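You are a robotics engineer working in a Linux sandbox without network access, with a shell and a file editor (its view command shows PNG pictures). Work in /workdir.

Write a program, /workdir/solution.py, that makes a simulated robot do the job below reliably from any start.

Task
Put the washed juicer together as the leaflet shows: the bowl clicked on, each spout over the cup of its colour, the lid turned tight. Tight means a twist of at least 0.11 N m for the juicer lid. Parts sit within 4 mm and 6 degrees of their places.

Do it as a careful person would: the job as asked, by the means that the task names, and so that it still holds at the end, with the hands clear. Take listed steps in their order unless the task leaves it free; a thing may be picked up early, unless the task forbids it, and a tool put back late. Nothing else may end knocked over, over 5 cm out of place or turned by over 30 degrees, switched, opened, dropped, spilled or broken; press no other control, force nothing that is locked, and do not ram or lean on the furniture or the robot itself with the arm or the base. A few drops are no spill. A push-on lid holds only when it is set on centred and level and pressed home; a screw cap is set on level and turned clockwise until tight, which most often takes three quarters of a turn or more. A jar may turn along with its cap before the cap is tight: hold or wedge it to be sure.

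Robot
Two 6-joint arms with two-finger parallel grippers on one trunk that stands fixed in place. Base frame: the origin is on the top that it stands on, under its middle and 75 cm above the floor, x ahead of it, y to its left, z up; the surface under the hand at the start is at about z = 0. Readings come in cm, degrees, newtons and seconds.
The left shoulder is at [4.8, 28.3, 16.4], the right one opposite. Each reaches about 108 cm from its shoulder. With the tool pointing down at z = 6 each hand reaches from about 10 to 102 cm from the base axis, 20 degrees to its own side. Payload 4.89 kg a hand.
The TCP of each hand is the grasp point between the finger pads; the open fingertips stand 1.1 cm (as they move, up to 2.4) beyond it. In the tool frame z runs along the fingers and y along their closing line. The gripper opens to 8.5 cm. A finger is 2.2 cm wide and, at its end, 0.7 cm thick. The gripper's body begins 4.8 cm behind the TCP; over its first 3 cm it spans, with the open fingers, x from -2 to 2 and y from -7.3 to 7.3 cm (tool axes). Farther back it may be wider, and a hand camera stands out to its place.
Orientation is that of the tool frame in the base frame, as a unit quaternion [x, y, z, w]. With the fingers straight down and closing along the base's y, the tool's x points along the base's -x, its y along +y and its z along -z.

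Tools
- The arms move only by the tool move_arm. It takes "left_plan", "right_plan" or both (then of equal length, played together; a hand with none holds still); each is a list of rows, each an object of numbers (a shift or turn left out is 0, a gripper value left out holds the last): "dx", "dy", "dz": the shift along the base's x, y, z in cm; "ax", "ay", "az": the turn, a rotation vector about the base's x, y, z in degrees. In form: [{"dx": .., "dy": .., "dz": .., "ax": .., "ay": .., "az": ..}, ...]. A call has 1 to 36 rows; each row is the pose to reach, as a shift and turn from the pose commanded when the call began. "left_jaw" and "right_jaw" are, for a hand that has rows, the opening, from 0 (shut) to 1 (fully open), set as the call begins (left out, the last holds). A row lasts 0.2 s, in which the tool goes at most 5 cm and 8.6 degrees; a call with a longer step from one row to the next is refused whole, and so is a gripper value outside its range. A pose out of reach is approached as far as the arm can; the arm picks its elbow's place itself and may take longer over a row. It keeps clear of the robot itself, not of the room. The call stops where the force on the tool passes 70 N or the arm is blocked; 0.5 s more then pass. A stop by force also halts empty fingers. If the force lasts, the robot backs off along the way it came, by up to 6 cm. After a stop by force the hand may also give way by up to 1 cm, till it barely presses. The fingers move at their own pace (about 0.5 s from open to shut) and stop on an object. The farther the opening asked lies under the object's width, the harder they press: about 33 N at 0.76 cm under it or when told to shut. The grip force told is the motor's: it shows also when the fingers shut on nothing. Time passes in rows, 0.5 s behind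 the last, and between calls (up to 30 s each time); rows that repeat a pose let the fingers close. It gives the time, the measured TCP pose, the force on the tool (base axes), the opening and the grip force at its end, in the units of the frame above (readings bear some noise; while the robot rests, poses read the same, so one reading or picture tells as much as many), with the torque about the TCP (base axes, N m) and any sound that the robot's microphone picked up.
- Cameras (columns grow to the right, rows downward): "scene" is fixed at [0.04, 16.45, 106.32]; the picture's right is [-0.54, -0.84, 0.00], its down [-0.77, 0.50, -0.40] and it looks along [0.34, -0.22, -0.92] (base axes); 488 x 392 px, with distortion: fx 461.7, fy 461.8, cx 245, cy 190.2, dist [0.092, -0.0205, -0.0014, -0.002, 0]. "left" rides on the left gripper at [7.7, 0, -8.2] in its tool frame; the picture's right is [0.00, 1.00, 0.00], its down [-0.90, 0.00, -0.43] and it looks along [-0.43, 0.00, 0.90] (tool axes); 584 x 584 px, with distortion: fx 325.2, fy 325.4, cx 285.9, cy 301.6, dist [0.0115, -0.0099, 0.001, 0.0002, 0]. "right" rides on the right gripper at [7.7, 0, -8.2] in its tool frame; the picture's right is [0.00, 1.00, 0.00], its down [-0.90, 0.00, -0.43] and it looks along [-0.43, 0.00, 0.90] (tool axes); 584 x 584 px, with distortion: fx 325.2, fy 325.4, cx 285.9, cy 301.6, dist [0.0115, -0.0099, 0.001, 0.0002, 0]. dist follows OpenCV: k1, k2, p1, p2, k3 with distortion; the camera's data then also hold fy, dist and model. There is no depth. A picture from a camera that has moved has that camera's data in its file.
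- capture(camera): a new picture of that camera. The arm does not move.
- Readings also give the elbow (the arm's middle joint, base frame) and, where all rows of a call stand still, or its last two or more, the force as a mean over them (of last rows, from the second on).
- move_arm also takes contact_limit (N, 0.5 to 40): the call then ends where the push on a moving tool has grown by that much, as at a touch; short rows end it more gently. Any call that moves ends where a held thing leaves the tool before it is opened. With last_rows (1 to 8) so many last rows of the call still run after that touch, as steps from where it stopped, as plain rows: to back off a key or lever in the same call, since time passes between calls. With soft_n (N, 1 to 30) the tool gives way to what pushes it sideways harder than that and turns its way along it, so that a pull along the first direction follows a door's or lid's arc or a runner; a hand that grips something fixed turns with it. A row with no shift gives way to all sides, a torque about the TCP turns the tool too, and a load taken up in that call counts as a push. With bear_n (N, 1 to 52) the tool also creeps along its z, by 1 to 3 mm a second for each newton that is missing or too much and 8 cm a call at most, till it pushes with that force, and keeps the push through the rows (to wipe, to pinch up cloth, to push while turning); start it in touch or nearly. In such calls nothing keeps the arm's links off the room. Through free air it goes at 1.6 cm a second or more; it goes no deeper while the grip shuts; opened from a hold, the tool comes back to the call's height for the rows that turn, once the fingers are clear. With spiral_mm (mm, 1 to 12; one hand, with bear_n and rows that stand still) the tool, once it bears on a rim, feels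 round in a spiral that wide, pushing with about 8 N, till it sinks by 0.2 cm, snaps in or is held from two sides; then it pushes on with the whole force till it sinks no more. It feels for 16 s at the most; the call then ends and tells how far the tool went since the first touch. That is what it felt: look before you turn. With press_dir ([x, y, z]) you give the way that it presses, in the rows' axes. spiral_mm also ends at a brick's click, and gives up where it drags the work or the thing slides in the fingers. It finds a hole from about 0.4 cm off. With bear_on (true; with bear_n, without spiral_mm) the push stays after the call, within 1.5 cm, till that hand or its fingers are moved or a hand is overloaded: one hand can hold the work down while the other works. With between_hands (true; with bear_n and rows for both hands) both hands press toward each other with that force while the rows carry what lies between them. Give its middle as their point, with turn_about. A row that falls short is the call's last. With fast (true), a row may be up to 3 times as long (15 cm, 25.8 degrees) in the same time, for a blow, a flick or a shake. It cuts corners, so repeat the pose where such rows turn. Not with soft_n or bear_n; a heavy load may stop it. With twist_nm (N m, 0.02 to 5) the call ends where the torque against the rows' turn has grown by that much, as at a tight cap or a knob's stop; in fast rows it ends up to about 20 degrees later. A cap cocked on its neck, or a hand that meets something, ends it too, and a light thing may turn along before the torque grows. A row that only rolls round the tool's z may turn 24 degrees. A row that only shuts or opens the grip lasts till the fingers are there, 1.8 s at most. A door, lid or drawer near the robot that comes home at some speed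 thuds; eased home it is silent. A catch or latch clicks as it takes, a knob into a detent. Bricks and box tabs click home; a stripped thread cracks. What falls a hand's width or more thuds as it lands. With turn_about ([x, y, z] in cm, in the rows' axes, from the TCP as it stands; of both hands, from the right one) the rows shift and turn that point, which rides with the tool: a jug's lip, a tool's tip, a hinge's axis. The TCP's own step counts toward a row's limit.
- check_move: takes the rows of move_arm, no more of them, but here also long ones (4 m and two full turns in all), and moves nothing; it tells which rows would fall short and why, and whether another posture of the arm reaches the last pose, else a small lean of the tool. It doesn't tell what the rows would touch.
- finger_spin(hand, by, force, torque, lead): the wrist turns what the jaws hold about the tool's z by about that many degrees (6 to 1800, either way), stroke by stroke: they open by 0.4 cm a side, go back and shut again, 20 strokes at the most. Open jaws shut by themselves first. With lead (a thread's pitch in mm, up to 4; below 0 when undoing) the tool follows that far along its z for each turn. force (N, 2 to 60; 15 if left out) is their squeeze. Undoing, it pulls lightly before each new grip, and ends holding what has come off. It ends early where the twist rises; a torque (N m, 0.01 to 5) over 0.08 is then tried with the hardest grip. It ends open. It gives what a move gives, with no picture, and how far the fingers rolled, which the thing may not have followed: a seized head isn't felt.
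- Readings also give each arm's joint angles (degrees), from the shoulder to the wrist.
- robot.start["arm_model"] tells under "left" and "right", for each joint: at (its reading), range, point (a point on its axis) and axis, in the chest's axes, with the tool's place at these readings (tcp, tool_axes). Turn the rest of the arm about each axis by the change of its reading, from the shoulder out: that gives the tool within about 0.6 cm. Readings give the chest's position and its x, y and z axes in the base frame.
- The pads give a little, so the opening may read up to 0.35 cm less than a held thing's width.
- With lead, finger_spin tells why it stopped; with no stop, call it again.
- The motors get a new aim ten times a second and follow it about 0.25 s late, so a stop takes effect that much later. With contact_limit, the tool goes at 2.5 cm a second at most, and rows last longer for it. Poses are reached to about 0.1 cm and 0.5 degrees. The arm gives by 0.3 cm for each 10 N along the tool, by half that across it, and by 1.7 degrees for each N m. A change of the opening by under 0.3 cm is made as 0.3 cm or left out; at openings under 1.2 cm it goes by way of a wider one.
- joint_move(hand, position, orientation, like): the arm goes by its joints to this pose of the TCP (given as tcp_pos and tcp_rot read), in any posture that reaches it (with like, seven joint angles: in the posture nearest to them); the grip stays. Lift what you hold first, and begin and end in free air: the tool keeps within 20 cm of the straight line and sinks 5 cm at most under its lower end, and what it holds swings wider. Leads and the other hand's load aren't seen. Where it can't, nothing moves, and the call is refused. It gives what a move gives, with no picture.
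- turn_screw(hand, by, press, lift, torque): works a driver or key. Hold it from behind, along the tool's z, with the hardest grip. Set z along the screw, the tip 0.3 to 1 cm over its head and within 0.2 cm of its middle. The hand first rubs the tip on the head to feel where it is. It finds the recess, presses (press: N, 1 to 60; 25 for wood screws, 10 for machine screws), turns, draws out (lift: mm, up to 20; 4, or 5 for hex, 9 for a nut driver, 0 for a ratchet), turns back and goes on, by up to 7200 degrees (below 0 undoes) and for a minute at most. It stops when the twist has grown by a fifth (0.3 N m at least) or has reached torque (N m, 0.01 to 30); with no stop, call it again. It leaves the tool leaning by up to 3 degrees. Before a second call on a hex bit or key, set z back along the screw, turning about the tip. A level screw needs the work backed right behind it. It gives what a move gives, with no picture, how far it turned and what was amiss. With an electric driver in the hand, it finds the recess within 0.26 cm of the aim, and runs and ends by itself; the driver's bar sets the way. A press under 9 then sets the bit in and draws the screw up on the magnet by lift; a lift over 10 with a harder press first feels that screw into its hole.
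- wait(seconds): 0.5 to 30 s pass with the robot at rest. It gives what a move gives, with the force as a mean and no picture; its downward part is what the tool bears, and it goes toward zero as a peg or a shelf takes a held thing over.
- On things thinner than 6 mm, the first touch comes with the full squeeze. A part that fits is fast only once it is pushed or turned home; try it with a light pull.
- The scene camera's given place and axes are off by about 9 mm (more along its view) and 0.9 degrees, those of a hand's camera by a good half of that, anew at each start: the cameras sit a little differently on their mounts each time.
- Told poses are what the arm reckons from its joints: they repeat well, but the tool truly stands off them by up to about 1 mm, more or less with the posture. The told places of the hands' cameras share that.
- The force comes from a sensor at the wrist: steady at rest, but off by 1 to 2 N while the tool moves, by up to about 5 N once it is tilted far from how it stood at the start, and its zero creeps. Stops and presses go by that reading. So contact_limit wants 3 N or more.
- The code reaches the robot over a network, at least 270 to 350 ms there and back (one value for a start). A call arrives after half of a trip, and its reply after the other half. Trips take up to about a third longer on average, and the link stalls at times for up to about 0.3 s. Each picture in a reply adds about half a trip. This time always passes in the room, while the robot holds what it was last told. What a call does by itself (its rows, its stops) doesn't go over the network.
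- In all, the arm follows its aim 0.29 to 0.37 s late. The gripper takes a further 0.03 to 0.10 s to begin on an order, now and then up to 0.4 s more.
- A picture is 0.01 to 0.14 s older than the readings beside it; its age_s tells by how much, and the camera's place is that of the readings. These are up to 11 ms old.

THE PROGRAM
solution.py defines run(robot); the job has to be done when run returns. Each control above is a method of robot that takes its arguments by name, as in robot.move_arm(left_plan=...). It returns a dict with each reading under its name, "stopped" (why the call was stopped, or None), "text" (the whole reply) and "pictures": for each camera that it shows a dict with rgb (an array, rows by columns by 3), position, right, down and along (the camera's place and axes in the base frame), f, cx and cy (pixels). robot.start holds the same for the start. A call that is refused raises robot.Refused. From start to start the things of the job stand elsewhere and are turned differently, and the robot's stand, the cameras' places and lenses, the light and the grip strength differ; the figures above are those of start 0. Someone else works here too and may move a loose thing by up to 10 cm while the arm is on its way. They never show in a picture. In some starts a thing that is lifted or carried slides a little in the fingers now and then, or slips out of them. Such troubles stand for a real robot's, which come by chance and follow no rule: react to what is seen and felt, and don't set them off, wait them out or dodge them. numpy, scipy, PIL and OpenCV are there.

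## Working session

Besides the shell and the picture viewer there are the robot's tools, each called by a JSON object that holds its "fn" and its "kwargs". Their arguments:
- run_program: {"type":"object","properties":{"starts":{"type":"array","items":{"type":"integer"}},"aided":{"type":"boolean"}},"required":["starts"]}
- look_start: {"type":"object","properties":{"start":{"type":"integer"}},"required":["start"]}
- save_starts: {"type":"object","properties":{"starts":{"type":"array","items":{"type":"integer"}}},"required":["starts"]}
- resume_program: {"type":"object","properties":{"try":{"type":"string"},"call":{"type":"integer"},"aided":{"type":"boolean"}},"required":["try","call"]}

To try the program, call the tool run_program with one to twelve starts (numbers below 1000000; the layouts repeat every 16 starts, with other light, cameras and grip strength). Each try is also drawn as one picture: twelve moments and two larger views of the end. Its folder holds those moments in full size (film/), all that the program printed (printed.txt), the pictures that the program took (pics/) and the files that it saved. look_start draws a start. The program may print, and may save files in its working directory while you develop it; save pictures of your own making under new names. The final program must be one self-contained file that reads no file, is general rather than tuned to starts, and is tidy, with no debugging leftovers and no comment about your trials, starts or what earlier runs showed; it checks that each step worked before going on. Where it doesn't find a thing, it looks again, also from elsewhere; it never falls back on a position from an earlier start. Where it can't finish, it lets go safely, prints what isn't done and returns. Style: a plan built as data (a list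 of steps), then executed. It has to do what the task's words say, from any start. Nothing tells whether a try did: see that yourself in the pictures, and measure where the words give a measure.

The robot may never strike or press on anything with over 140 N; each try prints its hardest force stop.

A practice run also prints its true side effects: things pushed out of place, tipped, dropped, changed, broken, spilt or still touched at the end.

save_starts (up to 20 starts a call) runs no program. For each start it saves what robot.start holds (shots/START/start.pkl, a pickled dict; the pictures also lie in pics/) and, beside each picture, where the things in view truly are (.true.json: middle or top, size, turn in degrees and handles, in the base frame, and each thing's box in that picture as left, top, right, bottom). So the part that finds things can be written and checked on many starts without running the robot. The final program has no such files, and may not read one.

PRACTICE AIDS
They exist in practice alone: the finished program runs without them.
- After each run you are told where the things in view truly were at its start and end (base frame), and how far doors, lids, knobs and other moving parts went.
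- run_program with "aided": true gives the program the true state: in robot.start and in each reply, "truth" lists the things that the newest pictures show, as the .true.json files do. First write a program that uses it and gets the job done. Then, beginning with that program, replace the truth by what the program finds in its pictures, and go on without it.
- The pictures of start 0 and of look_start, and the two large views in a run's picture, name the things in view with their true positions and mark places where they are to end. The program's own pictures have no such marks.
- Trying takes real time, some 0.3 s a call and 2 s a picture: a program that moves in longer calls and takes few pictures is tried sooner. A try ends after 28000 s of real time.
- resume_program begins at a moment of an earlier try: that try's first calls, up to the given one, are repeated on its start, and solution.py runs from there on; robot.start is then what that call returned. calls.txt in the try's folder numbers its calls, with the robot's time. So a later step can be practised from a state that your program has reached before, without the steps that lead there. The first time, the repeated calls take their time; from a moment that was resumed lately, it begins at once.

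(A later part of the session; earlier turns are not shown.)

```bash
cd /workdir && ls . src dev runs && cat src/a_vision.py
```

```text
.:
dev
pics
runs
shots
solution.py
src
start0

dev:
__pycache__
geo0.py
harness.py
job_data.py
lib0.py
lib1.py
logs.py
m1.py
m2.py
mont.py
mount0.pkl
mounts9.pkl
t0.py
t1.py
t2.py
t3.py
t4.py
t5.py
t6.py
t7.py

runs:
002_start1
003_start0
004_start0
005_start0
006_start0
007_start0
008_start0
009_start10
009_start22
009_start5
009_start8

src:
a_vision.py
b_arm.py
import cv2
import numpy as np
from scipy.optimize import least_squares
from scipy.spatial.transform import Rotation

# ---------------------------------------------------------------- poses (4 x 4 matrices; cm, degrees)

X, Y, Z, TILT_X, TILT_Y, YAW = range(6)


def pose(x=0.0, y=0.0, z=0.0, yaw=0.0, lean=0.0, roll=0.0):
    T = np.eye(4)
    T[:3, :3] = Rotation.from_euler('ZYX', [yaw, lean, roll], degrees=True).as_matrix()
    T[:3, 3] = x, y, z
    return T


def coordinates(T):
    """The six numbers that pose() makes T from."""
    return np.r_[T[:3, 3], Rotation.from_matrix(T[:3, :3]).as_euler('ZYX', degrees=True)]


def nudged(T, change):
    """T shifted by change[:3] and turned about its own origin by the rotation vector change[3:]."""
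    T = T.copy()
    T[:3, :3] = cv2.Rodrigues(np.radians(np.array(change[3:], float)))[0] @ T[:3, :3]
    T[:3, 3] += change[:3]
    return T


def moved(T, points):
    return points @ T[:3, :3].T + T[:3, 3]


def inverse(T):
    return np.linalg.inv(T)


def heading(angle):
    return np.array([np.cos(np.radians(angle)), np.sin(np.radians(angle))])


def wrapped(angle):
    return (angle + 180) % 360 - 180


def yaw_of(T):
    return np.degrees(np.arctan2(T[1, 0], T[0, 0]))


def tilt_of(T):
    return np.degrees(np.arccos(np.clip(T[2, 2], -1, 1)))


def apart(A, B):
    return np.linalg.norm(A[:2, 3] - B[:2, 3])


# ---------------------------------------------------------------- shapes


def circle(r, z, x=0.0):
    """Points and tangents of a level circle."""
    a = np.linspace(0, 2 * np.pi, int(20 + 8 * r), endpoint=False)
    return np.c_[x + r * np.cos(a), r * np.sin(a), 0 * a + z], np.c_[-np.sin(a), np.cos(a), 0 * a]


def line(start, end):
    """Points and tangents of a straight edge."""
    run = np.subtract(end, start)
    length = np.linalg.norm(run)
    steps = np.linspace(0.1, 0.9, int(5 + 1.5 * length))[:, None]
    return start + steps * run, np.tile(run / length, (len(steps), 1))


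class Shape:
    """A round body that stands on its origin.

    section: its outline as (radius, height) corners; rims: the corners that show as circles;
    backs: those that show only on the side away from the camera; flanks: the stretches of the
    outline that show as silhouettes; pipes: (start, end, radius) of tubes on it; extra: any other edges.
    """

    def __init__(self, section, rims, backs=(), flanks=(), pipes=(), extra=(), clear=False):
        self.section, self.flanks, self.pipes, self.clear = np.array(section, float), flanks, pipes, clear
        self.radius, self.height = self.section.max(0)
        self.curves = [circle(*rim) for rim in rims] + list(extra)
        self.backs = [circle(*rim) for rim in backs]
        self.solid = np.zeros((260, 140), np.uint8)
        cv2.fillPoly(self.solid, [np.int32(self.section * 20)], 1)
        self.solid[:, 1:] = cv2.erode(self.solid, np.ones((3, 3)), borderValue=0)[:, 1:]

    def edges(self, eye):
        """Points and tangents of all edges, with the silhouettes as seen from eye."""
        curves = list(self.curves)
        for points, tangents in self.backs:
            away = (points * (eye - points))[:, :2].sum(1) < 0
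            curves.append((points[away], tangents[away]))
        for (r0, z0), (r1, z1) in self.flanks:
            grazing = (r0 + (r1 - r0) / (z1 - z0) * (eye[2] - z0)) / (np.hypot(*eye[:2]) + 1e-9)
            for side in (-1, 1) if abs(grazing) < 0.9 else ():
                out = heading(np.degrees(np.arctan2(eye[1], eye[0]) + side * np.arccos(grazing)))
                curves.append(line([*(r0 * out), z0], [*(r1 * out), z1]))
        for start, end, radius in self.pipes:
            out = np.cross(np.subtract(end, start), eye - start)
            out *= radius / np.linalg.norm(out)
            curves += [line(start + side * out, end + side * out) for side in (-1, 1)]
        return [np.vstack(column) for column in zip(*curves)]

    def hides(self, points, eye):
        """Which of the points this body hides from eye."""
        ray = eye - points
        ray /= np.linalg.norm(ray, axis=1)[:, None]
        nearest = ((np.array([0, 0, self.height / 2]) - points) * ray).sum(1)
        half = np.hypot(self.radius, self.height / 2)
        along = np.maximum(nearest[:, None] + np.arange(-half, half, 0.12), 0.2)
        x, y, z = (np.float32(points[:, [i]] + along * ray[:, [i]]) * 20 for i in range(3))
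        return cv2.remap(self.solid, np.hypot(x, y), z, cv2.INTER_NEAREST).any(1)


class Assembly:
    """Several (shape, pose) members that are seen as one body."""

    clear = False

    def __init__(self, members):
        self.members = members
        self.height = max(T[2, 3] + shape.height for shape, T in members)

    def edges(self, eye):
        curves = []
        for shape, T in self.members:
            points, tangents = shape.edges(moved(inverse(T), eye))
            curves.append((moved(T, points), tangents @ T[:3, :3].T))
        return [np.vstack(column) for column in zip(*curves)]

    def hides(self, points, eye):
        return np.any([shape.hides(moved(inverse(T), points), moved(inverse(T), eye)) for shape, T in self.members], 0)


RING_X = 9.79
BASE = Shape([(0, 0), (6.2, 0), (6.2, 5.5), (5.75, 7.95), (3.1, 7.95), (3.0, 8.7), (0.5, 8.7), (0.5, 11), (0, 11)],
             rims=[(3.08, 7.98)], backs=[(3.04, 8.55)],
             extra=[circle(r, 1.09, x) for r in (2.85, 3.12) for x in (-RING_X, RING_X)]
             + [line((x0, y, 0.54), (x1, y, 0.54)) for x0, x1 in ((-11.5, -5), (5, 9.5)) for y in (-3.99, 3.99)]
             + [line((-13.48, -2, 0.54), (-13.48, 2, 0.54))])
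MOTOR = Shape(BASE.section, rims=[(3.08, 7.98), (5.65, 7.9), (6.2, 0.6)], backs=[(3.04, 8.55)],
              flanks=[((6.2, 0.6), (6.2, 5.5))])
CUP = Shape([(0, 0), (2.54, 0), (2.89, 6), (2.67, 6), (2.38, 0.38), (0, 0.38)],
            rims=[(2.54, 0), (2.89, 6), (2.67, 6), (2.38, 0.38)], flanks=[((2.54, 0), (2.89, 6))])
SIEVE = Shape([(0, 0), (2.1, 0), (2.4, 0.85), (2.95, 0.85), (2.95, 2), (2.62, 2), (1.88, 0.3), (0, 0.3)],
              rims=[(2.94, 0.85), (2.95, 1.99), (2.62, 1.98), (1.88, 0.31)])
BOWL = Shape([(0, 0), (5.45, 0), (5.55, 7.5), (5.17, 7.5), (5.1, 1.4), (0, 1.4)],
             rims=[(5.55, 7.45), (5.17, 7.5), (3.83, 1.42), (4.01, 1.91), (0.69, 1.4)], backs=[(4.27, 1.87)],
             flanks=[((5.45, 0), (5.55, 7.5))], clear=True)
SPOUTS = Shape([(0, 0), (5.55, 0), (5.55, 7.5), (0, 7.5)], rims=[],
               pipes=[((5.7, 0, 2.25), (7.2, 0, 2.05), 0.62), ((7.2, 0, 2.05), (8.3, 0, 1.4), 0.62)],
               extra=[line((-6.1, y, 2.9), (-8.55, y, 2.3)) for y in (-1.23, 1.23)]
               + [line((-8.65, -1.2, 2.2), (-8.65, 1.2, 2.2))])
STRAINER = Shape([(3.26, 0), (3.65, 0), (4.7, 6.1), (4.93, 6.1), (4.93, 7.3), (4.5, 7.3), (4.4, 6.1)],
                 rims=[(3.26, 0), (3.65, 0), (4.93, 6.1), (4.92, 7.29), (4.5, 7.3)], flanks=[((3.65, 0), (4.7, 6.1))])
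AUGER = Shape([(0, 0), (3.04, 0), (3.04, 0.45), (1.72, 5.17), (0.82, 5.35), (0.82, 7.4), (0, 7.4)],
              rims=[(3.04, 0), (1.72, 5.17), (0.87, 5.33), (0.81, 7.37)], backs=[(3.05, 0.45)],
              flanks=[((0.82, 5.35), (0.82, 7.4))])
LID = Shape([(0, 0), (6.1, 0), (6.1, 0.76), (5.42, 2.77), (2.26, 2.8), (2.26, 5.6), (2.65, 5.8), (2.65, 6.1),
             (2.26, 6.1), (2.26, 7.5), (0, 7.5)],
            rims=[(6.1, 0), (6.1, 0.76), (5.42, 2.77), (2.66, 5.8), (2.64, 6.09), (2.26, 7.45), (1.98, 7.46)],
            flanks=[((2.26, 2.9), (2.26, 5.6))])
HOPPER = Shape([(2.3, 0), (2.65, 0), (2.65, 1.1), (4.55, 2.35), (4.56, 3.3), (4.22, 3.3), (4.2, 2.4), (2.28, 1.27)],
               rims=[(2.3, 0.2), (4.52, 2.36), (4.56, 3.27), (4.23, 3.27), (4.2, 2.37), (2.28, 1.27)])
PUSHER = Shape([(0, 0), (1.69, 0), (1.69, 4.75), (2.22, 4.75), (2.22, 5.15), (1.25, 5.15), (1.25, 8), (0, 8)],
               rims=[(1.69, 0.03), (2.22, 4.75), (2.21, 5.15), (1.22, 5.15), (1.26, 7.82)],
               flanks=[((1.69, 0), (1.69, 4.75)), ((1.25, 5.15), (1.25, 7.8))])


def fingertip(width):
    """How far the fingertips stand beyond the TCP at this opening."""
    return 2.4 - 5.715 * (1 - np.sqrt(1 - (width / 11.43 - 0.105) ** 2))


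def gripper_blocks(width):
    """The gripper as convex blocks in the hand's frame, each given by its corners."""
    tip, y = fingertip(width), width / 2
    pad = [(1.15, y - 0.05, tip), (1.15, y + 0.8, tip), (1.15, y - 0.05, tip - 3.9), (1.15, y + 1.3, tip - 3.9)]
    links = [(1.4, y + 0.4, tip - 3.7), (1.4, y + 2.0, tip - 3.5), (2.0, y + 0.3, tip - 4.3), (1.4, y + 2.5, tip - 4.2),
             (1.4, 4.6 + 0.6 * y, -6), (2.0, 0.4 * y, -7)]
    return [np.array([(front * x, side * y, -z) for x, y, z in block for front in (-1, 1)])
            for block in (pad, links) for side in (-1, 1)]


# ---------------------------------------------------------------- pictures


class View:
    """One picture of a hand camera. mount is that camera's correction, shared by all its views."""

    def __init__(self, picture, hand, width, mount):
        self.mount = mount
        self.told = np.eye(4)
        axes = np.array([picture['right'], picture['down'], picture['along']]).T
        self.told[:3, :3], self.told[:3, 3] = Rotation.from_matrix(axes).as_matrix(), picture['position']
        self.focal = np.array([picture['f'], picture.get('fy', picture['f'])])
        self.centre = np.array([picture['cx'], picture['cy']])
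        lens = np.array([[self.focal[0], 0, self.centre[0]], [0, self.focal[1], self.centre[1]], [0, 0, 1]])
        size = picture['rgb'].shape[1::-1]
        maps = cv2.initUndistortRectifyMap(lens, np.array(picture.get('dist', [0.0] * 5)), None, lens, size, cv2.CV_32F)
        rgb = cv2.remap(np.float32(picture['rgb']) / 255, *maps, cv2.INTER_CUBIC, borderMode=cv2.BORDER_REPLICATE)
        self.rgb = cv2.GaussianBlur(rgb.clip(0, 1), (0, 0), 0.7)
        self.tone = np.sqrt(self.rgb + 0.02)

        # How clearly an edge runs through each pixel, and which way, as a vector at twice its angle.
        gx, gy = (cv2.Sobel(self.tone, -1, *order) / 8 for order in ((1, 0), (0, 1)))
        xx, yy, xy = (cv2.GaussianBlur((a * b).sum(2), (0, 0), 1.0) for a, b in ((gx, gx), (gy, gy), (gx, gy)))
        self.faint = 0.004 + 1.5 * np.sqrt(np.percentile(xx + yy, 30))
        self.grain = np.dstack([yy - xx, -2 * xy]) / (xx + yy + self.faint ** 2)[..., None]

        self.open = np.zeros(size[::-1], np.uint8)
        self.open[4:-4, 4:-4] = 1
        for block in gripper_blocks(width):
            cv2.fillConvexPoly(self.open, cv2.convexHull(np.int32(self.pixels(moved(hand, block)))), 0)
        self.open = cv2.erode(self.open, np.ones((5, 5)))
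        self.grain *= self.open[..., None]

    def camera(self, change=0.0):
        return self.told @ nudged(np.eye(4), self.mount + change)

    def pixels(self, points, change=0.0):
        seen = moved(inverse(self.camera(change)), points)
        return seen[..., :2] / np.maximum(seen[..., 2:], 0.5) * self.focal + self.centre

    @staticmethod
    def read(image, pixels, how=cv2.INTER_LINEAR):
        return cv2.remap(image, np.float32(pixels).reshape(len(pixels), -1, 2), None, how)

    def in_sight(self, points, bodies=()):
        """Which of the points lie in the picture, hidden neither by the gripper nor by a (shape, pose) of bodies."""
        seen = self.read(self.open, self.pixels(points), cv2.INTER_NEAREST)[:, 0] > 0
        for shape, T in bodies:
            if seen.any():
                back = inverse(T)
                seen[seen] = ~shape.hides(moved(back, points[seen]), moved(back, self.camera()[:3, 3]))
        return seen

    def outline(self, shape, T):
        """Points and tangents of those edges of the shape at T that it does not hide itself."""
        eye = moved(inverse(T), self.camera()[:3, 3])
        points, tangents = shape.edges(eye)
        keep = shape.clear | ~shape.hides(points, eye)
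        return moved(T, points[keep]), tangents[keep] @ T[:3, :3].T

    def agreement(self, points, tangents, shifts):
        """For each shift of these edges, how well the picture's edges run along them (0 to 1)."""
        back = inverse(self.camera())
        seen = np.float32(moved(back, points))[None] + np.float32(shifts @ back[:3, :3].T)[:, None]
        way = np.float32(tangents @ back[:3, :3].T)
        depth = np.maximum(seen[..., 2], 0.5)
        u, v = seen[..., 0] / depth, seen[..., 1] / depth
        du, dv = way[:, 0] - u * way[:, 2], way[:, 1] - v * way[:, 2]
        (fx, fy), (cx, cy) = np.float32(self.focal), np.float32(self.centre)
        u, v = u * fx + cx, v * fy + cy
        grain = cv2.remap(self.grain, u, v, cv2.INTER_LINEAR)
        match = (grain[..., 0] * (du * du - dv * dv) + grain[..., 1] * 2 * du * dv) / (du * du + dv * dv + 1e-9)
        shown = cv2.remap(self.open, u, v, cv2.INTER_NEAREST).sum(1)
        return match.sum(1) / np.maximum(shown, 0.6 * len(points))

    def edges_across(self, pixels, normals, reach):
        """Offsets and strengths of the edges that cross the normals through these pixels."""
        steps = np.arange(-reach - 1, reach + 1.1, 0.5)
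        lines = pixels[:, None] + steps[:, None] * normals[:, None]
        sideways = normals[:, None, ::-1] * (1, -1)
        tone = sum(self.read(self.tone, lines + k * sideways, cv2.INTER_CUBIC) for k in (-1, 0, 1)) / 3
        slope = np.linalg.norm(tone[:, 2:] - tone[:, :-2], axis=2)
        before, here, after = slope[:, :-2], slope[:, 1:-1], slope[:, 2:]
        peak = (here >= before) & (here > after)
        offsets = steps[2:-2] + peak * 0.25 * (before - after) / np.minimum(before - 2 * here + after, -1e-9)
        return offsets, peak * here ** 2 / (here ** 2 + (2.5 * self.faint) ** 2)

    def warmth(self, points):
        """How orange the picture is at these points: about 0 for grey, over 0.3 for orange and brown."""
        red, _, blue = self.read(self.rgb, self.pixels(points))[:, 0].T
        return (red - blue) / (red + blue + 0.04)


def fit(views, shape, T, free=(X, Y), others=(), spreads=(0.25, 0.12, 0.06, 0.06), calibrate=False):
    """Refines the free coordinates of the pose T until the shape's edges lie on those of the views.

    Edges count as far off as the spreads say (cm). With calibrate the camera's mount is refined too.
    Returns the pose and the share of the edges in sight that were found.
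    """
    changes = np.eye(12)[list(free) + [6, 7, 8, 9, 10, 11] * calibrate]
    stiffness = np.diag(changes @ ([1, 1, 1, 0.05, 0.05, 0.05] + [1] * 6))
    found = 0.0
    for spread in spreads:
        rates, offsets, strengths, widths = [], [], [], []
        scale = max(view.focal[0] / np.linalg.norm(view.camera()[:3, 3] - T[:3, 3] - T[:3, 2] * shape.height / 2)
                    for view in views)
        for view in views:
            points, tangents = view.outline(shape, T)
            seen = view.in_sight(points, others)
            if seen.sum() < 8:
                continue
            points, pixels = points[seen], view.pixels(points[seen])
            normals = (view.pixels(points + 0.01 * tangents[seen]) - pixels)[:, ::-1] * (1, -1)
            normals /= np.linalg.norm(normals, axis=1)[:, None] + 1e-12
            own = moved(inverse(T), points)
            shifted = [view.pixels(moved(nudged(T, 0.01 * c[:6]), own), 0.01 * c[6:]) for c in changes]
            rates.append(((shifted - pixels) * normals).sum(2).T / 0.01)
            offset, strength = view.edges_across(pixels, normals, np.ceil(2.5 * spread * scale + 1))
            offsets.append(offset)
            strengths.append(strength)
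            distance = np.linalg.norm(points - view.camera()[:3, 3], axis=1)
            widths.append(np.maximum(spread * view.focal[0] / distance, 0.6))
        if not rates:
            return T, 0.0
        rates, offsets, strengths, widths = map(np.concatenate, (rates, offsets, strengths, widths))
        step = np.zeros(len(changes))
        for _ in range(10):
            pull = strengths * np.exp(-0.5 * ((offsets - (rates @ step)[:, None]) / widths[:, None]) ** 2)
            total = pull.sum(1) + 1e-9
            weight = total / (total + 0.2)
            aim = (pull * offsets).sum(1) / total
            step = np.linalg.solve(rates.T * weight @ rates + stiffness, rates.T @ (weight * aim))
        change = step @ changes
        T, found = nudged(T, change[:6]), np.minimum(total, 1).mean()
        views[0].mount += change[6:]
    return T, found


def grid(*halves, step):
    """Shifts that fill a box of these half widths."""
    axes = [np.arange(-round(half / step), round(half / step) + 1) * step for half in halves]
    return np.stack(np.meshgrid(*axes, indexing='ij'), -1).reshape(-1, len(halves))


def sweep(view, shape, middle, half, count=4, tile=9.0, step=0.3):
    """The places within half (x, y) of the pose middle where the picture looks most like the shape."""
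    shifts = grid(tile / 2, tile / 2, 0, step=step)
    hits = []
    for corner in grid(*half, 0, step=tile):
        T = nudged(middle, [*corner, 0, 0, 0])
        if view.in_sight(moved(T, grid(4, 4, 0, step=4) + (0, 0, shape.height / 2))).any():
            points, tangents = view.outline(shape, T)
            score = view.agreement(points[::2], tangents[::2], shifts)
            hits.append((score.max(), nudged(T, [*shifts[score.argmax()], 0, 0, 0])))
    best = []
    for score, T in sorted(hits, key=lambda hit: -hit[0]):
        if len(best) < count and all(apart(T, other) > 2 for other in best):
            best.append(T)
    return best


def likeness(view, shape, T, others=()):
    """How well the picture shows the shape at T (0 to 1), and what share of its edges is in sight."""
    points, tangents = view.outline(shape, T)
    seen = view.in_sight(points, others) if len(points) else np.zeros(1, bool)
    if seen.sum() < 8:
        return 0.0, 0.0
    return float(view.agreement(points[seen], tangents[seen], np.zeros((1, 3)))[0]), seen.mean()


def settle(view, shape, T, half, turns=((0, 0, 0),), step=0.2, others=()):
    """The pose, within half (x, y, z) of T and turned by one of the turns, where the picture is most like the shape."""
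    shifts = grid(*half, step=step)
    best, top = T, -1.0
    for turn in turns:
        turned = nudged(T, [0, 0, 0, *turn])
        points, tangents = view.outline(shape, turned)
        seen = view.in_sight(points, others)
        if seen.sum() >= 8:
            score = view.agreement(points[seen], tangents[seen], shifts)
            if score.max() > top:
                best, top = nudged(turned, [*shifts[score.argmax()], 0, 0, 0]), score.max()
    return best


def find_base(view, shape=BASE):
    """The pose of the juicer's base in the picture, or None. Its x axis points to the orange ring."""
    ring = circle(2.98, 1.0, RING_X)[0]
    best, top = None, 0.55
    for T in sweep(view, MOTOR, pose(*view.camera()[:2, 3]), (27, 27), count=3):
        T = fit([view], MOTOR, T, (X, Y, Z))[0]
        poses = [nudged(T, [0, 0, 0, 0, 0, yaw]) for yaw in range(0, 360, 3)]
        orange = [view.warmth(moved(T, ring)).clip(0, 0.5).mean() for T in poses]
        T = settle(view, shape, poses[np.argmax(orange)], (0.4, 0.4, 0.8), [(0, 0, yaw) for yaw in range(-12, 13, 2)])
        T = fit([view], shape, T, (X, Y, Z, YAW), spreads=(0.15, 0.08, 0.06))[0]
        score = likeness(view, shape, T)[0]
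        if score > top and abs(T[2, 3]) < 3:
            best, top = T, score
    return best


def calibrate(views, guess):
    """Corrects the camera's mount from several views of the base. Returns the base's pose, or None."""
    points = BASE.edges(np.array([0, 0, 30.0]))[0][::5]
    seen = []
    for view in views:
        T = settle(view, BASE, guess, (2, 2, 2.4), [(0, 0, yaw) for yaw in (-1.5, 0, 1.5)])
        seen.append(view.pixels(moved(fit([view], BASE, T, (X, Y, Z, YAW), spreads=(0.15, 0.08, 0.06))[0], points)))

    def errors(x):
        world = moved(pose(x[6], x[7], 0, x[8]), points)
        return np.concatenate([(view.pixels(world, x[:6]) - pixels).ravel() for view, pixels in zip(views, seen)])

    x = least_squares(errors, [0] * 6 + [*guess[:2, 3], yaw_of(guess)], loss='soft_l1').x
    before = views[0].mount.copy()
    views[0].mount += x[:6]
    T = fit(views, BASE, pose(x[6], x[7], 0, x[8]), (X, Y, YAW), spreads=(0.1, 0.06, 0.05, 0.05), calibrate=True)[0]
    if min(likeness(view, BASE, T)[0] for view in views) < 0.55:
        views[0].mount[:] = before
        return None
    return T
```

```bash
cd /workdir && cat src/b_arm.py && cat dev/harness.py && cat dev/job_data.py && cat dev/logs.py dev/t0.py dev/t7.py
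```

```text
# ---------------------------------------------------------------- arms


class Trouble(Exception):
    """A step did not go as planned."""


class Arm:
    """One arm. Its poses are those of the hand's frame: the TCP, with z up the tool and the camera toward -x."""

    def __init__(self, robot, side, readings):
        self.robot, self.side, self.readings = robot, side, readings
        self.sign = 1 if side == 'left' else -1
        self.column = np.array(robot.start['arm_model'][side]['point'][0][:2])
        self.mount = np.zeros(6)

    def reading(self, name):
        return np.array(self.readings[f'{self.side}_{name}'])

    @property
    def pose(self):
        T = pose(*self.reading('tcp_pos'))
        T[:3, :3] = Rotation.from_quat(self.reading('tcp_rot')).as_matrix() * (-1, 1, -1)
        return T

    @property
    def width(self):
        return float(self.reading('gripper_width'))

    def plan(self, poses):
        here = self.pose
        rows = [np.r_[T[:3, 3] - here[:3, 3], Rotation.from_matrix(T[:3, :3] @ here[:3, :3].T).as_rotvec(degrees=True)]
                for T in poses]
        return {f'{self.side}_plan': [dict(zip(('dx', 'dy', 'dz', 'ax', 'ay', 'az'), row.tolist())) for row in rows]}

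    def play(self, poses, jaw=None, **options):
        """One call of move_arm through these poses. Returns its reply."""
        if jaw is not None:
            options[f'{self.side}_jaw'] = min(jaw / 8.5, 1.0)
        reply = self.robot.move_arm(**self.plan(poses), **options)
        self.readings.update(reply)
        return reply

    def path(self, goals, step, turn=7.5):
        """Short steps from here through the goals; the wrist never turns through the back."""
        poses, start = [], coordinates(self.pose)
        for goal in map(coordinates, goals):
            run = goal - start
            count = int(max(np.linalg.norm(run[:3]) / step, np.linalg.norm(run[3:]) / turn)) + 1
            poses += [pose(*(start + run * (i + 1) / count)) for i in range(count)]
            start = goal
        return poses

    def go(self, *goals, jaw=None, step=4.0, **options):
        """Moves through the goals. Returns why it was stopped, or None."""
        poses = self.path(goals, step)
        for first in range(0, len(poses), 22):
            stopped = self.play(poses[first:first + 22], jaw, **options)['stopped']
            if stopped:
                return stopped
        return None

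    def look(self):
        picture = self.robot.capture(camera=self.side)['pictures'][self.side]
        return View(picture, self.pose, self.width, self.mount)


# ---- development only: records every call
import pickle as _pk, time as _tm
_job = run
class _Rec:
    def __init__(s, robot):
        s._r = robot; s.Refused = robot.Refused; s.start = robot.start; s.log = [('start', {}, robot.start)]
    def __getattr__(s, name):
        f = getattr(s._r, name)
        def call(**kw):
            r = f(**kw); s.log.append((name, kw, r))
            if name not in ('capture', 'check_move'):
                std = ('clock', 'chest', 'right joints', 'left joints', 'truth') + tuple(h + k for h in ('left_', 'right_') for k in ('tcp_', 'force', 'torque', 'gripper_width', 'grip_force', 'joint angles', 'elbow', 'mean force'))
                extra = [l[:150] for l in r['text'].split('\n') if l and not l.startswith(std)]
                h = 'left' if 'left_plan' in kw else 'right'
                o = {k: (round(v, 2) if isinstance(v, float) else v) for k, v in kw.items() if not k.endswith('plan')}
                s.out.write(f"{len(s.log)-1} t={r['clock']:.1f} {h[0]} p={r[h+'_tcp_pos']} yaw={np.degrees(np.arctan2(*(-Rotation.from_quat(r[h+'_tcp_rot']).as_matrix()[1::-1,0]))):.1f} F={r[h+'_force']} T={r[h+'_torque']} w={r[h+'_gripper_width']} {o} {' | '.join(extra)}\n")
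            else:
                s.out.write(f"{len(s.log)-1} {name} {r['text'][:200] if name == 'check_move' else ''}\n")
            return r
        return call
def run(robot):
    import builtins, traceback
    rec = _Rec(robot); rec.out = open('trace.txt', 'w')
    def say(*a, **k):
        builtins.print(*a, **k); rec.out.write('## ' + ' '.join(map(str, a)) + '\n')
    globals()['print'] = say
    globals()['note'] = lambda *a: rec.out.write('   # ' + ' '.join(str(np.round(x, 2)) if isinstance(x, (np.ndarray, float, np.floating)) else str(x) for x in a) + '\n')
    try:
        _job(rec)
    except Exception:
        say(traceback.format_exc())
    finally:
        rec.out.close(); _pk.dump(rec.log, open('log.pkl', 'wb'))


def run(robot):
    R=dict(robot.start); arms=[Arm(robot,s,R) for s in('left','right')]
    for a in arms: a.go(pose(32,44*a.sign,36),jaw=8.5)
    c=None
    for a in arms:
        a.go(pose(35,4+5*a.sign,33)); r=robot.capture(camera=a.side)
        c=np.array([t for t in r['truth'] if t['name']=='juicer base'][0]['centre'][:2])
        for yaw,z,side,ahead in[(0,32,-12*a.sign,3),(-75*a.sign,26,0,3),(0,18,0,4),(75*a.sign,26,0,3),(0,32,12*a.sign,3)]:
            a.go(pose(*c,z,yaw)@pose(ahead,side)); a.look()
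        for x,y,z in[(31,24,33),(35,38,33)]:
            a.go(pose(x,y*a.sign,z)); a.look()
        a.go(pose(32,44*a.sign,36)); a.look()
        if a.side=='left' and c[0]<29:
            def ray(z,rel,lean,jaw):
                rho=np.r_[30,np.arange(27,13.9,-.5)]
                r=robot.check_move(**a.plan([pose(*(a.column+q*heading(-20)),z,rel-20,lean) for q in rho]),left_jaw=jaw/8.5)
                t=r.get('left hand would fall short','')
                import re
                m=re.match(r'row (\d+)',t); why=re.search(r'\(row \d+: ([^;]*)',t)
                note('MAP',jaw,z,lean,rel,rho[int(m.group(1))-1] if m else 0,why and why.group(1))
            a.go(pose(*(a.column+30*heading(-20)),30,-20))
            for jaw in(8.5,2.5):
                a.go(a.pose,jaw=jaw)
                for z in(5.3,9,16):
                    for rel in range(-120,151,30): ray(z,rel,0,jaw)
            for lean in(-20,-10,10,20):
                for rel in(-120,-90,-60,60,90,120): ray(5.3,rel,lean,2.5)
            a.go(a.pose,jaw=4.5)
            for lean in(15,30):
                for z in(8.5,16):
                    for rel in range(-90,91,30): ray(z,rel,lean,4.5)
            a.go(pose(32,44*a.sign,36),jaw=8.5)
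from t0 import *
def hand_of(r,h):
    T=pose(*r[h+'_tcp_pos']); T[:3,:3]=Rotation.from_quat(r[h+'_tcp_rot']).as_matrix()*(-1,1,-1); return T
def pictures(d,mounts=None):
    log=pickle.load(open(d+'/log.pkl','rb')); last=log[0][2]; M=mounts or {h:np.zeros(6) for h in('left','right')}; out=[]
    for i,(name,kw,r) in enumerate(log):
        if name=='capture':
            h=kw['camera']; v=View(r['pictures'][h],hand_of(last,h),last[h+'_gripper_width'],M[h]); v.side=h; v.i=i; v.hand=hand_of(last,h); v.w=last[h+'_gripper_width']
            v.truth={t['name']:t for t in r.get('truth') or []}; out.append(v)
        elif 'left_tcp_pos' in r: last=r
    return out
import sys,pickle,json,glob,time
sys.path[:0]=['/workdir/src','/workdir/dev']
from a_vision import *
from mont import mont
M0=pickle.load(open('/workdir/dev/mount0.pkl','rb'))
SH={'juicer base':BASE,'pulp cup':CUP,'juice cup':CUP,'juice sieve':SIEVE,'juicing bowl':BOWL,'strainer basket':STRAINER,'auger':AUGER,'juicer lid':LID,'hopper':HOPPER,'pusher':PUSHER}
def tool_from(p):
    T=np.eye(4); R=np.array([p['right'],p['down'],p['along']]).T
    Rc=Rotation.from_matrix(np.array([[0,1,0],[-.9025,0,-.4307],[-.4307,0,.9025]]).T).as_matrix()
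    T[:3,:3]=Rotation.from_matrix(R@Rc.T).as_matrix(); T[:3,3]=np.array(p['position'])-T[:3,:3]@[7.7,0,-8.2]; return T@np.diag([-1.,1,-1,1])
def load(f,hand=None,mount=None):
    p=pickle.load(open(f,'rb')); hand=p.get('hand',hand)
    v=View(p,tool_from(p),p.get('w',8.5),M0[hand].copy() if mount is None else mount); v.truth={t['name']:t for t in p.get('truth') or []}; v.name=f; return v
def start_view(i,h):
    p=pickle.load(open(f'/workdir/shots/{i}/start.pkl','rb'))['pictures'][h]
    v=View(p,tool_from(p),8.5,np.zeros(6)); v.truth={t['name']:t for t in json.load(open(f'/workdir/shots/{i}/pics/000_{h}.true.json'))['things']}; return v
def tpose(t): return pose(t['centre'][0],t['centre'][1],t['foot_top_z'][0],t['yaw'])
def draw(v,items,zoom=None,size=584,gamma=.7,others=(),mask=True):
    im=(255*v.rgb[:,:,::-1]**gamma).astype(np.uint8).copy()
    if mask: im[cv2.morphologyEx(v.open,cv2.MORPH_GRADIENT,np.ones((2,2)))>0]=(0,0,255)
    A=np.array([[size/584,0,0],[0,size/584,0]])
    if zoom is not None:
        px=v.pixels(v.outline(*items[0])[0]).clip(0,584); c=(px.max(0)+px.min(0))/2; sc=size/((px.max(0)-px.min(0)).max()*zoom+1); A=np.array([[sc,0,size/2-sc*c[0]],[0,sc,size/2-sc*c[1]]])
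    im=cv2.warpAffine(im,A,(size,size),flags=cv2.INTER_CUBIC)
    for k,(s,T) in enumerate(items):
        P,_=v.outline(s,T); P=P[v.in_sight(P,others)]
        for q in v.pixels(P)@A[:,:2].T+A[:,2]: cv2.circle(im,(int(round(q[0])),int(round(q[1]))),1,[(0,255,0),(0,255,255),(255,0,255)][k%3],-1)
    return im
if __name__=='__main__':
    d='/workdir/runs/006_start0/';e='/workdir/runs/008_start0/'
    L=[(d+'0pulp_hover','right','pulp cup'),(d+'1juic_hover','right','juice cup'),(d+'2juic_hover','right','juice sieve'),(d+'3juic_hover','left','juicing bowl'),(e+'a_hover','left','auger'),(e+'l_hover','right','juicer lid'),(e+'h_hover','left','hopper'),(d+'7hopp_hover','left','hopper'),(d+'6juic_hover','right','juicer lid')]
    ims=[]
    for f,h,n in L:
        v=load(f+'.pkl',h); t=v.truth[n]; T0=pose(*t['centre'][:2],t['centre'][2]-SH[n].height/2,t['yaw'])
        t0=time.time(); T,q=fit([v],SH[n],T0,free=range(5))
        c=moved(T,np.array([0,0,SH[n].height/2]))
        print(n,(c-t['centre']).round(2),'tilt',tilt_of(T).round(1),t['tilt'],'q',q.round(2),'agree',v.agreement(*v.outline(SH[n],T),np.zeros((1,3))).round(2),round(time.time()-t0,2),v.faint.round(4))
        ims.append(draw(v,[(SH[n],T)]))
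    mont(ims,'/workdir/pics/a.png',cols=3)
from logs import *
MM=pickle.load(open('/workdir/dev/mounts9.pkl','rb'))
ims=[]
for d in sorted(glob.glob('/workdir/runs/009_*')):
    V=pictures(d,{h:MM[d,h] for h in('left','right')}); truth={}
    for v in V: truth.update(v.truth)
    for h in('left','right'):
        vs=[x for x in V if x.side==h][5:9]; print(d[-8:],h); t0=time.time(); items=[]
        for n,S in SH.items():
            if n in('juicer base','juice cup'): continue
            C=[]
            for v in vs[1:3]:
                for T in sweep(v,S,pose(*v.camera()[:2,3]+(9,0),.4),(27,27),count=4):
                    if all(apart(T,o)>1 for o in C): C.append(T)
            R=[]
            for T in C:
                T,q=fit(vs,S,T,(X,Y,Z),spreads=(.15,.08,.06)); L=np.array([likeness(v,S,T) for v in vs]); sc=(L[:,0]*L[:,1]).sum()/max(L[:,1].sum(),1.5)
                near=min(truth.values(),key=lambda u:np.linalg.norm(T[:2,3]-u['centre'][:2])); dd=T[:2,3]-near['centre'][:2]
                nm=near['name'] if np.linalg.norm(dd)<3 else 'x'
                v=vs[L[:,1].argmax()]; P=moved(T,np.vstack([circle(r*.95,z)[0] for r,z in S.section if z==S.height and r>0])); w=np.median(v.warmth(P))
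                R.append((round(sc,2),round(q,2),nm,round(T[2,3],2),round(w,2),dd.round(2).tolist() if nm!='x' else T[:2,3].round().tolist(),round(L[:,1].sum(),1)))
                if nm==n or(S is CUP and 'cup' in nm): items.append((S,T))
            R.sort(reverse=True)
            tr=[r for r in R if r[2]==n or(S is CUP and 'cup' in r[2])]; fa=[r for r in R if r not in tr]
            f=lambda r:' '.join(str(x) for x in r)
            print(f'  {n:16s}',' ; '.join(map(f,tr)),' || ',f(fa[0]) if fa else '')
        print('   time',round(time.time()-t0,1))
        ims.append(draw(vs[1],items,size=460))
mont(ims,'/workdir/pics/a.png',cols=4)
```

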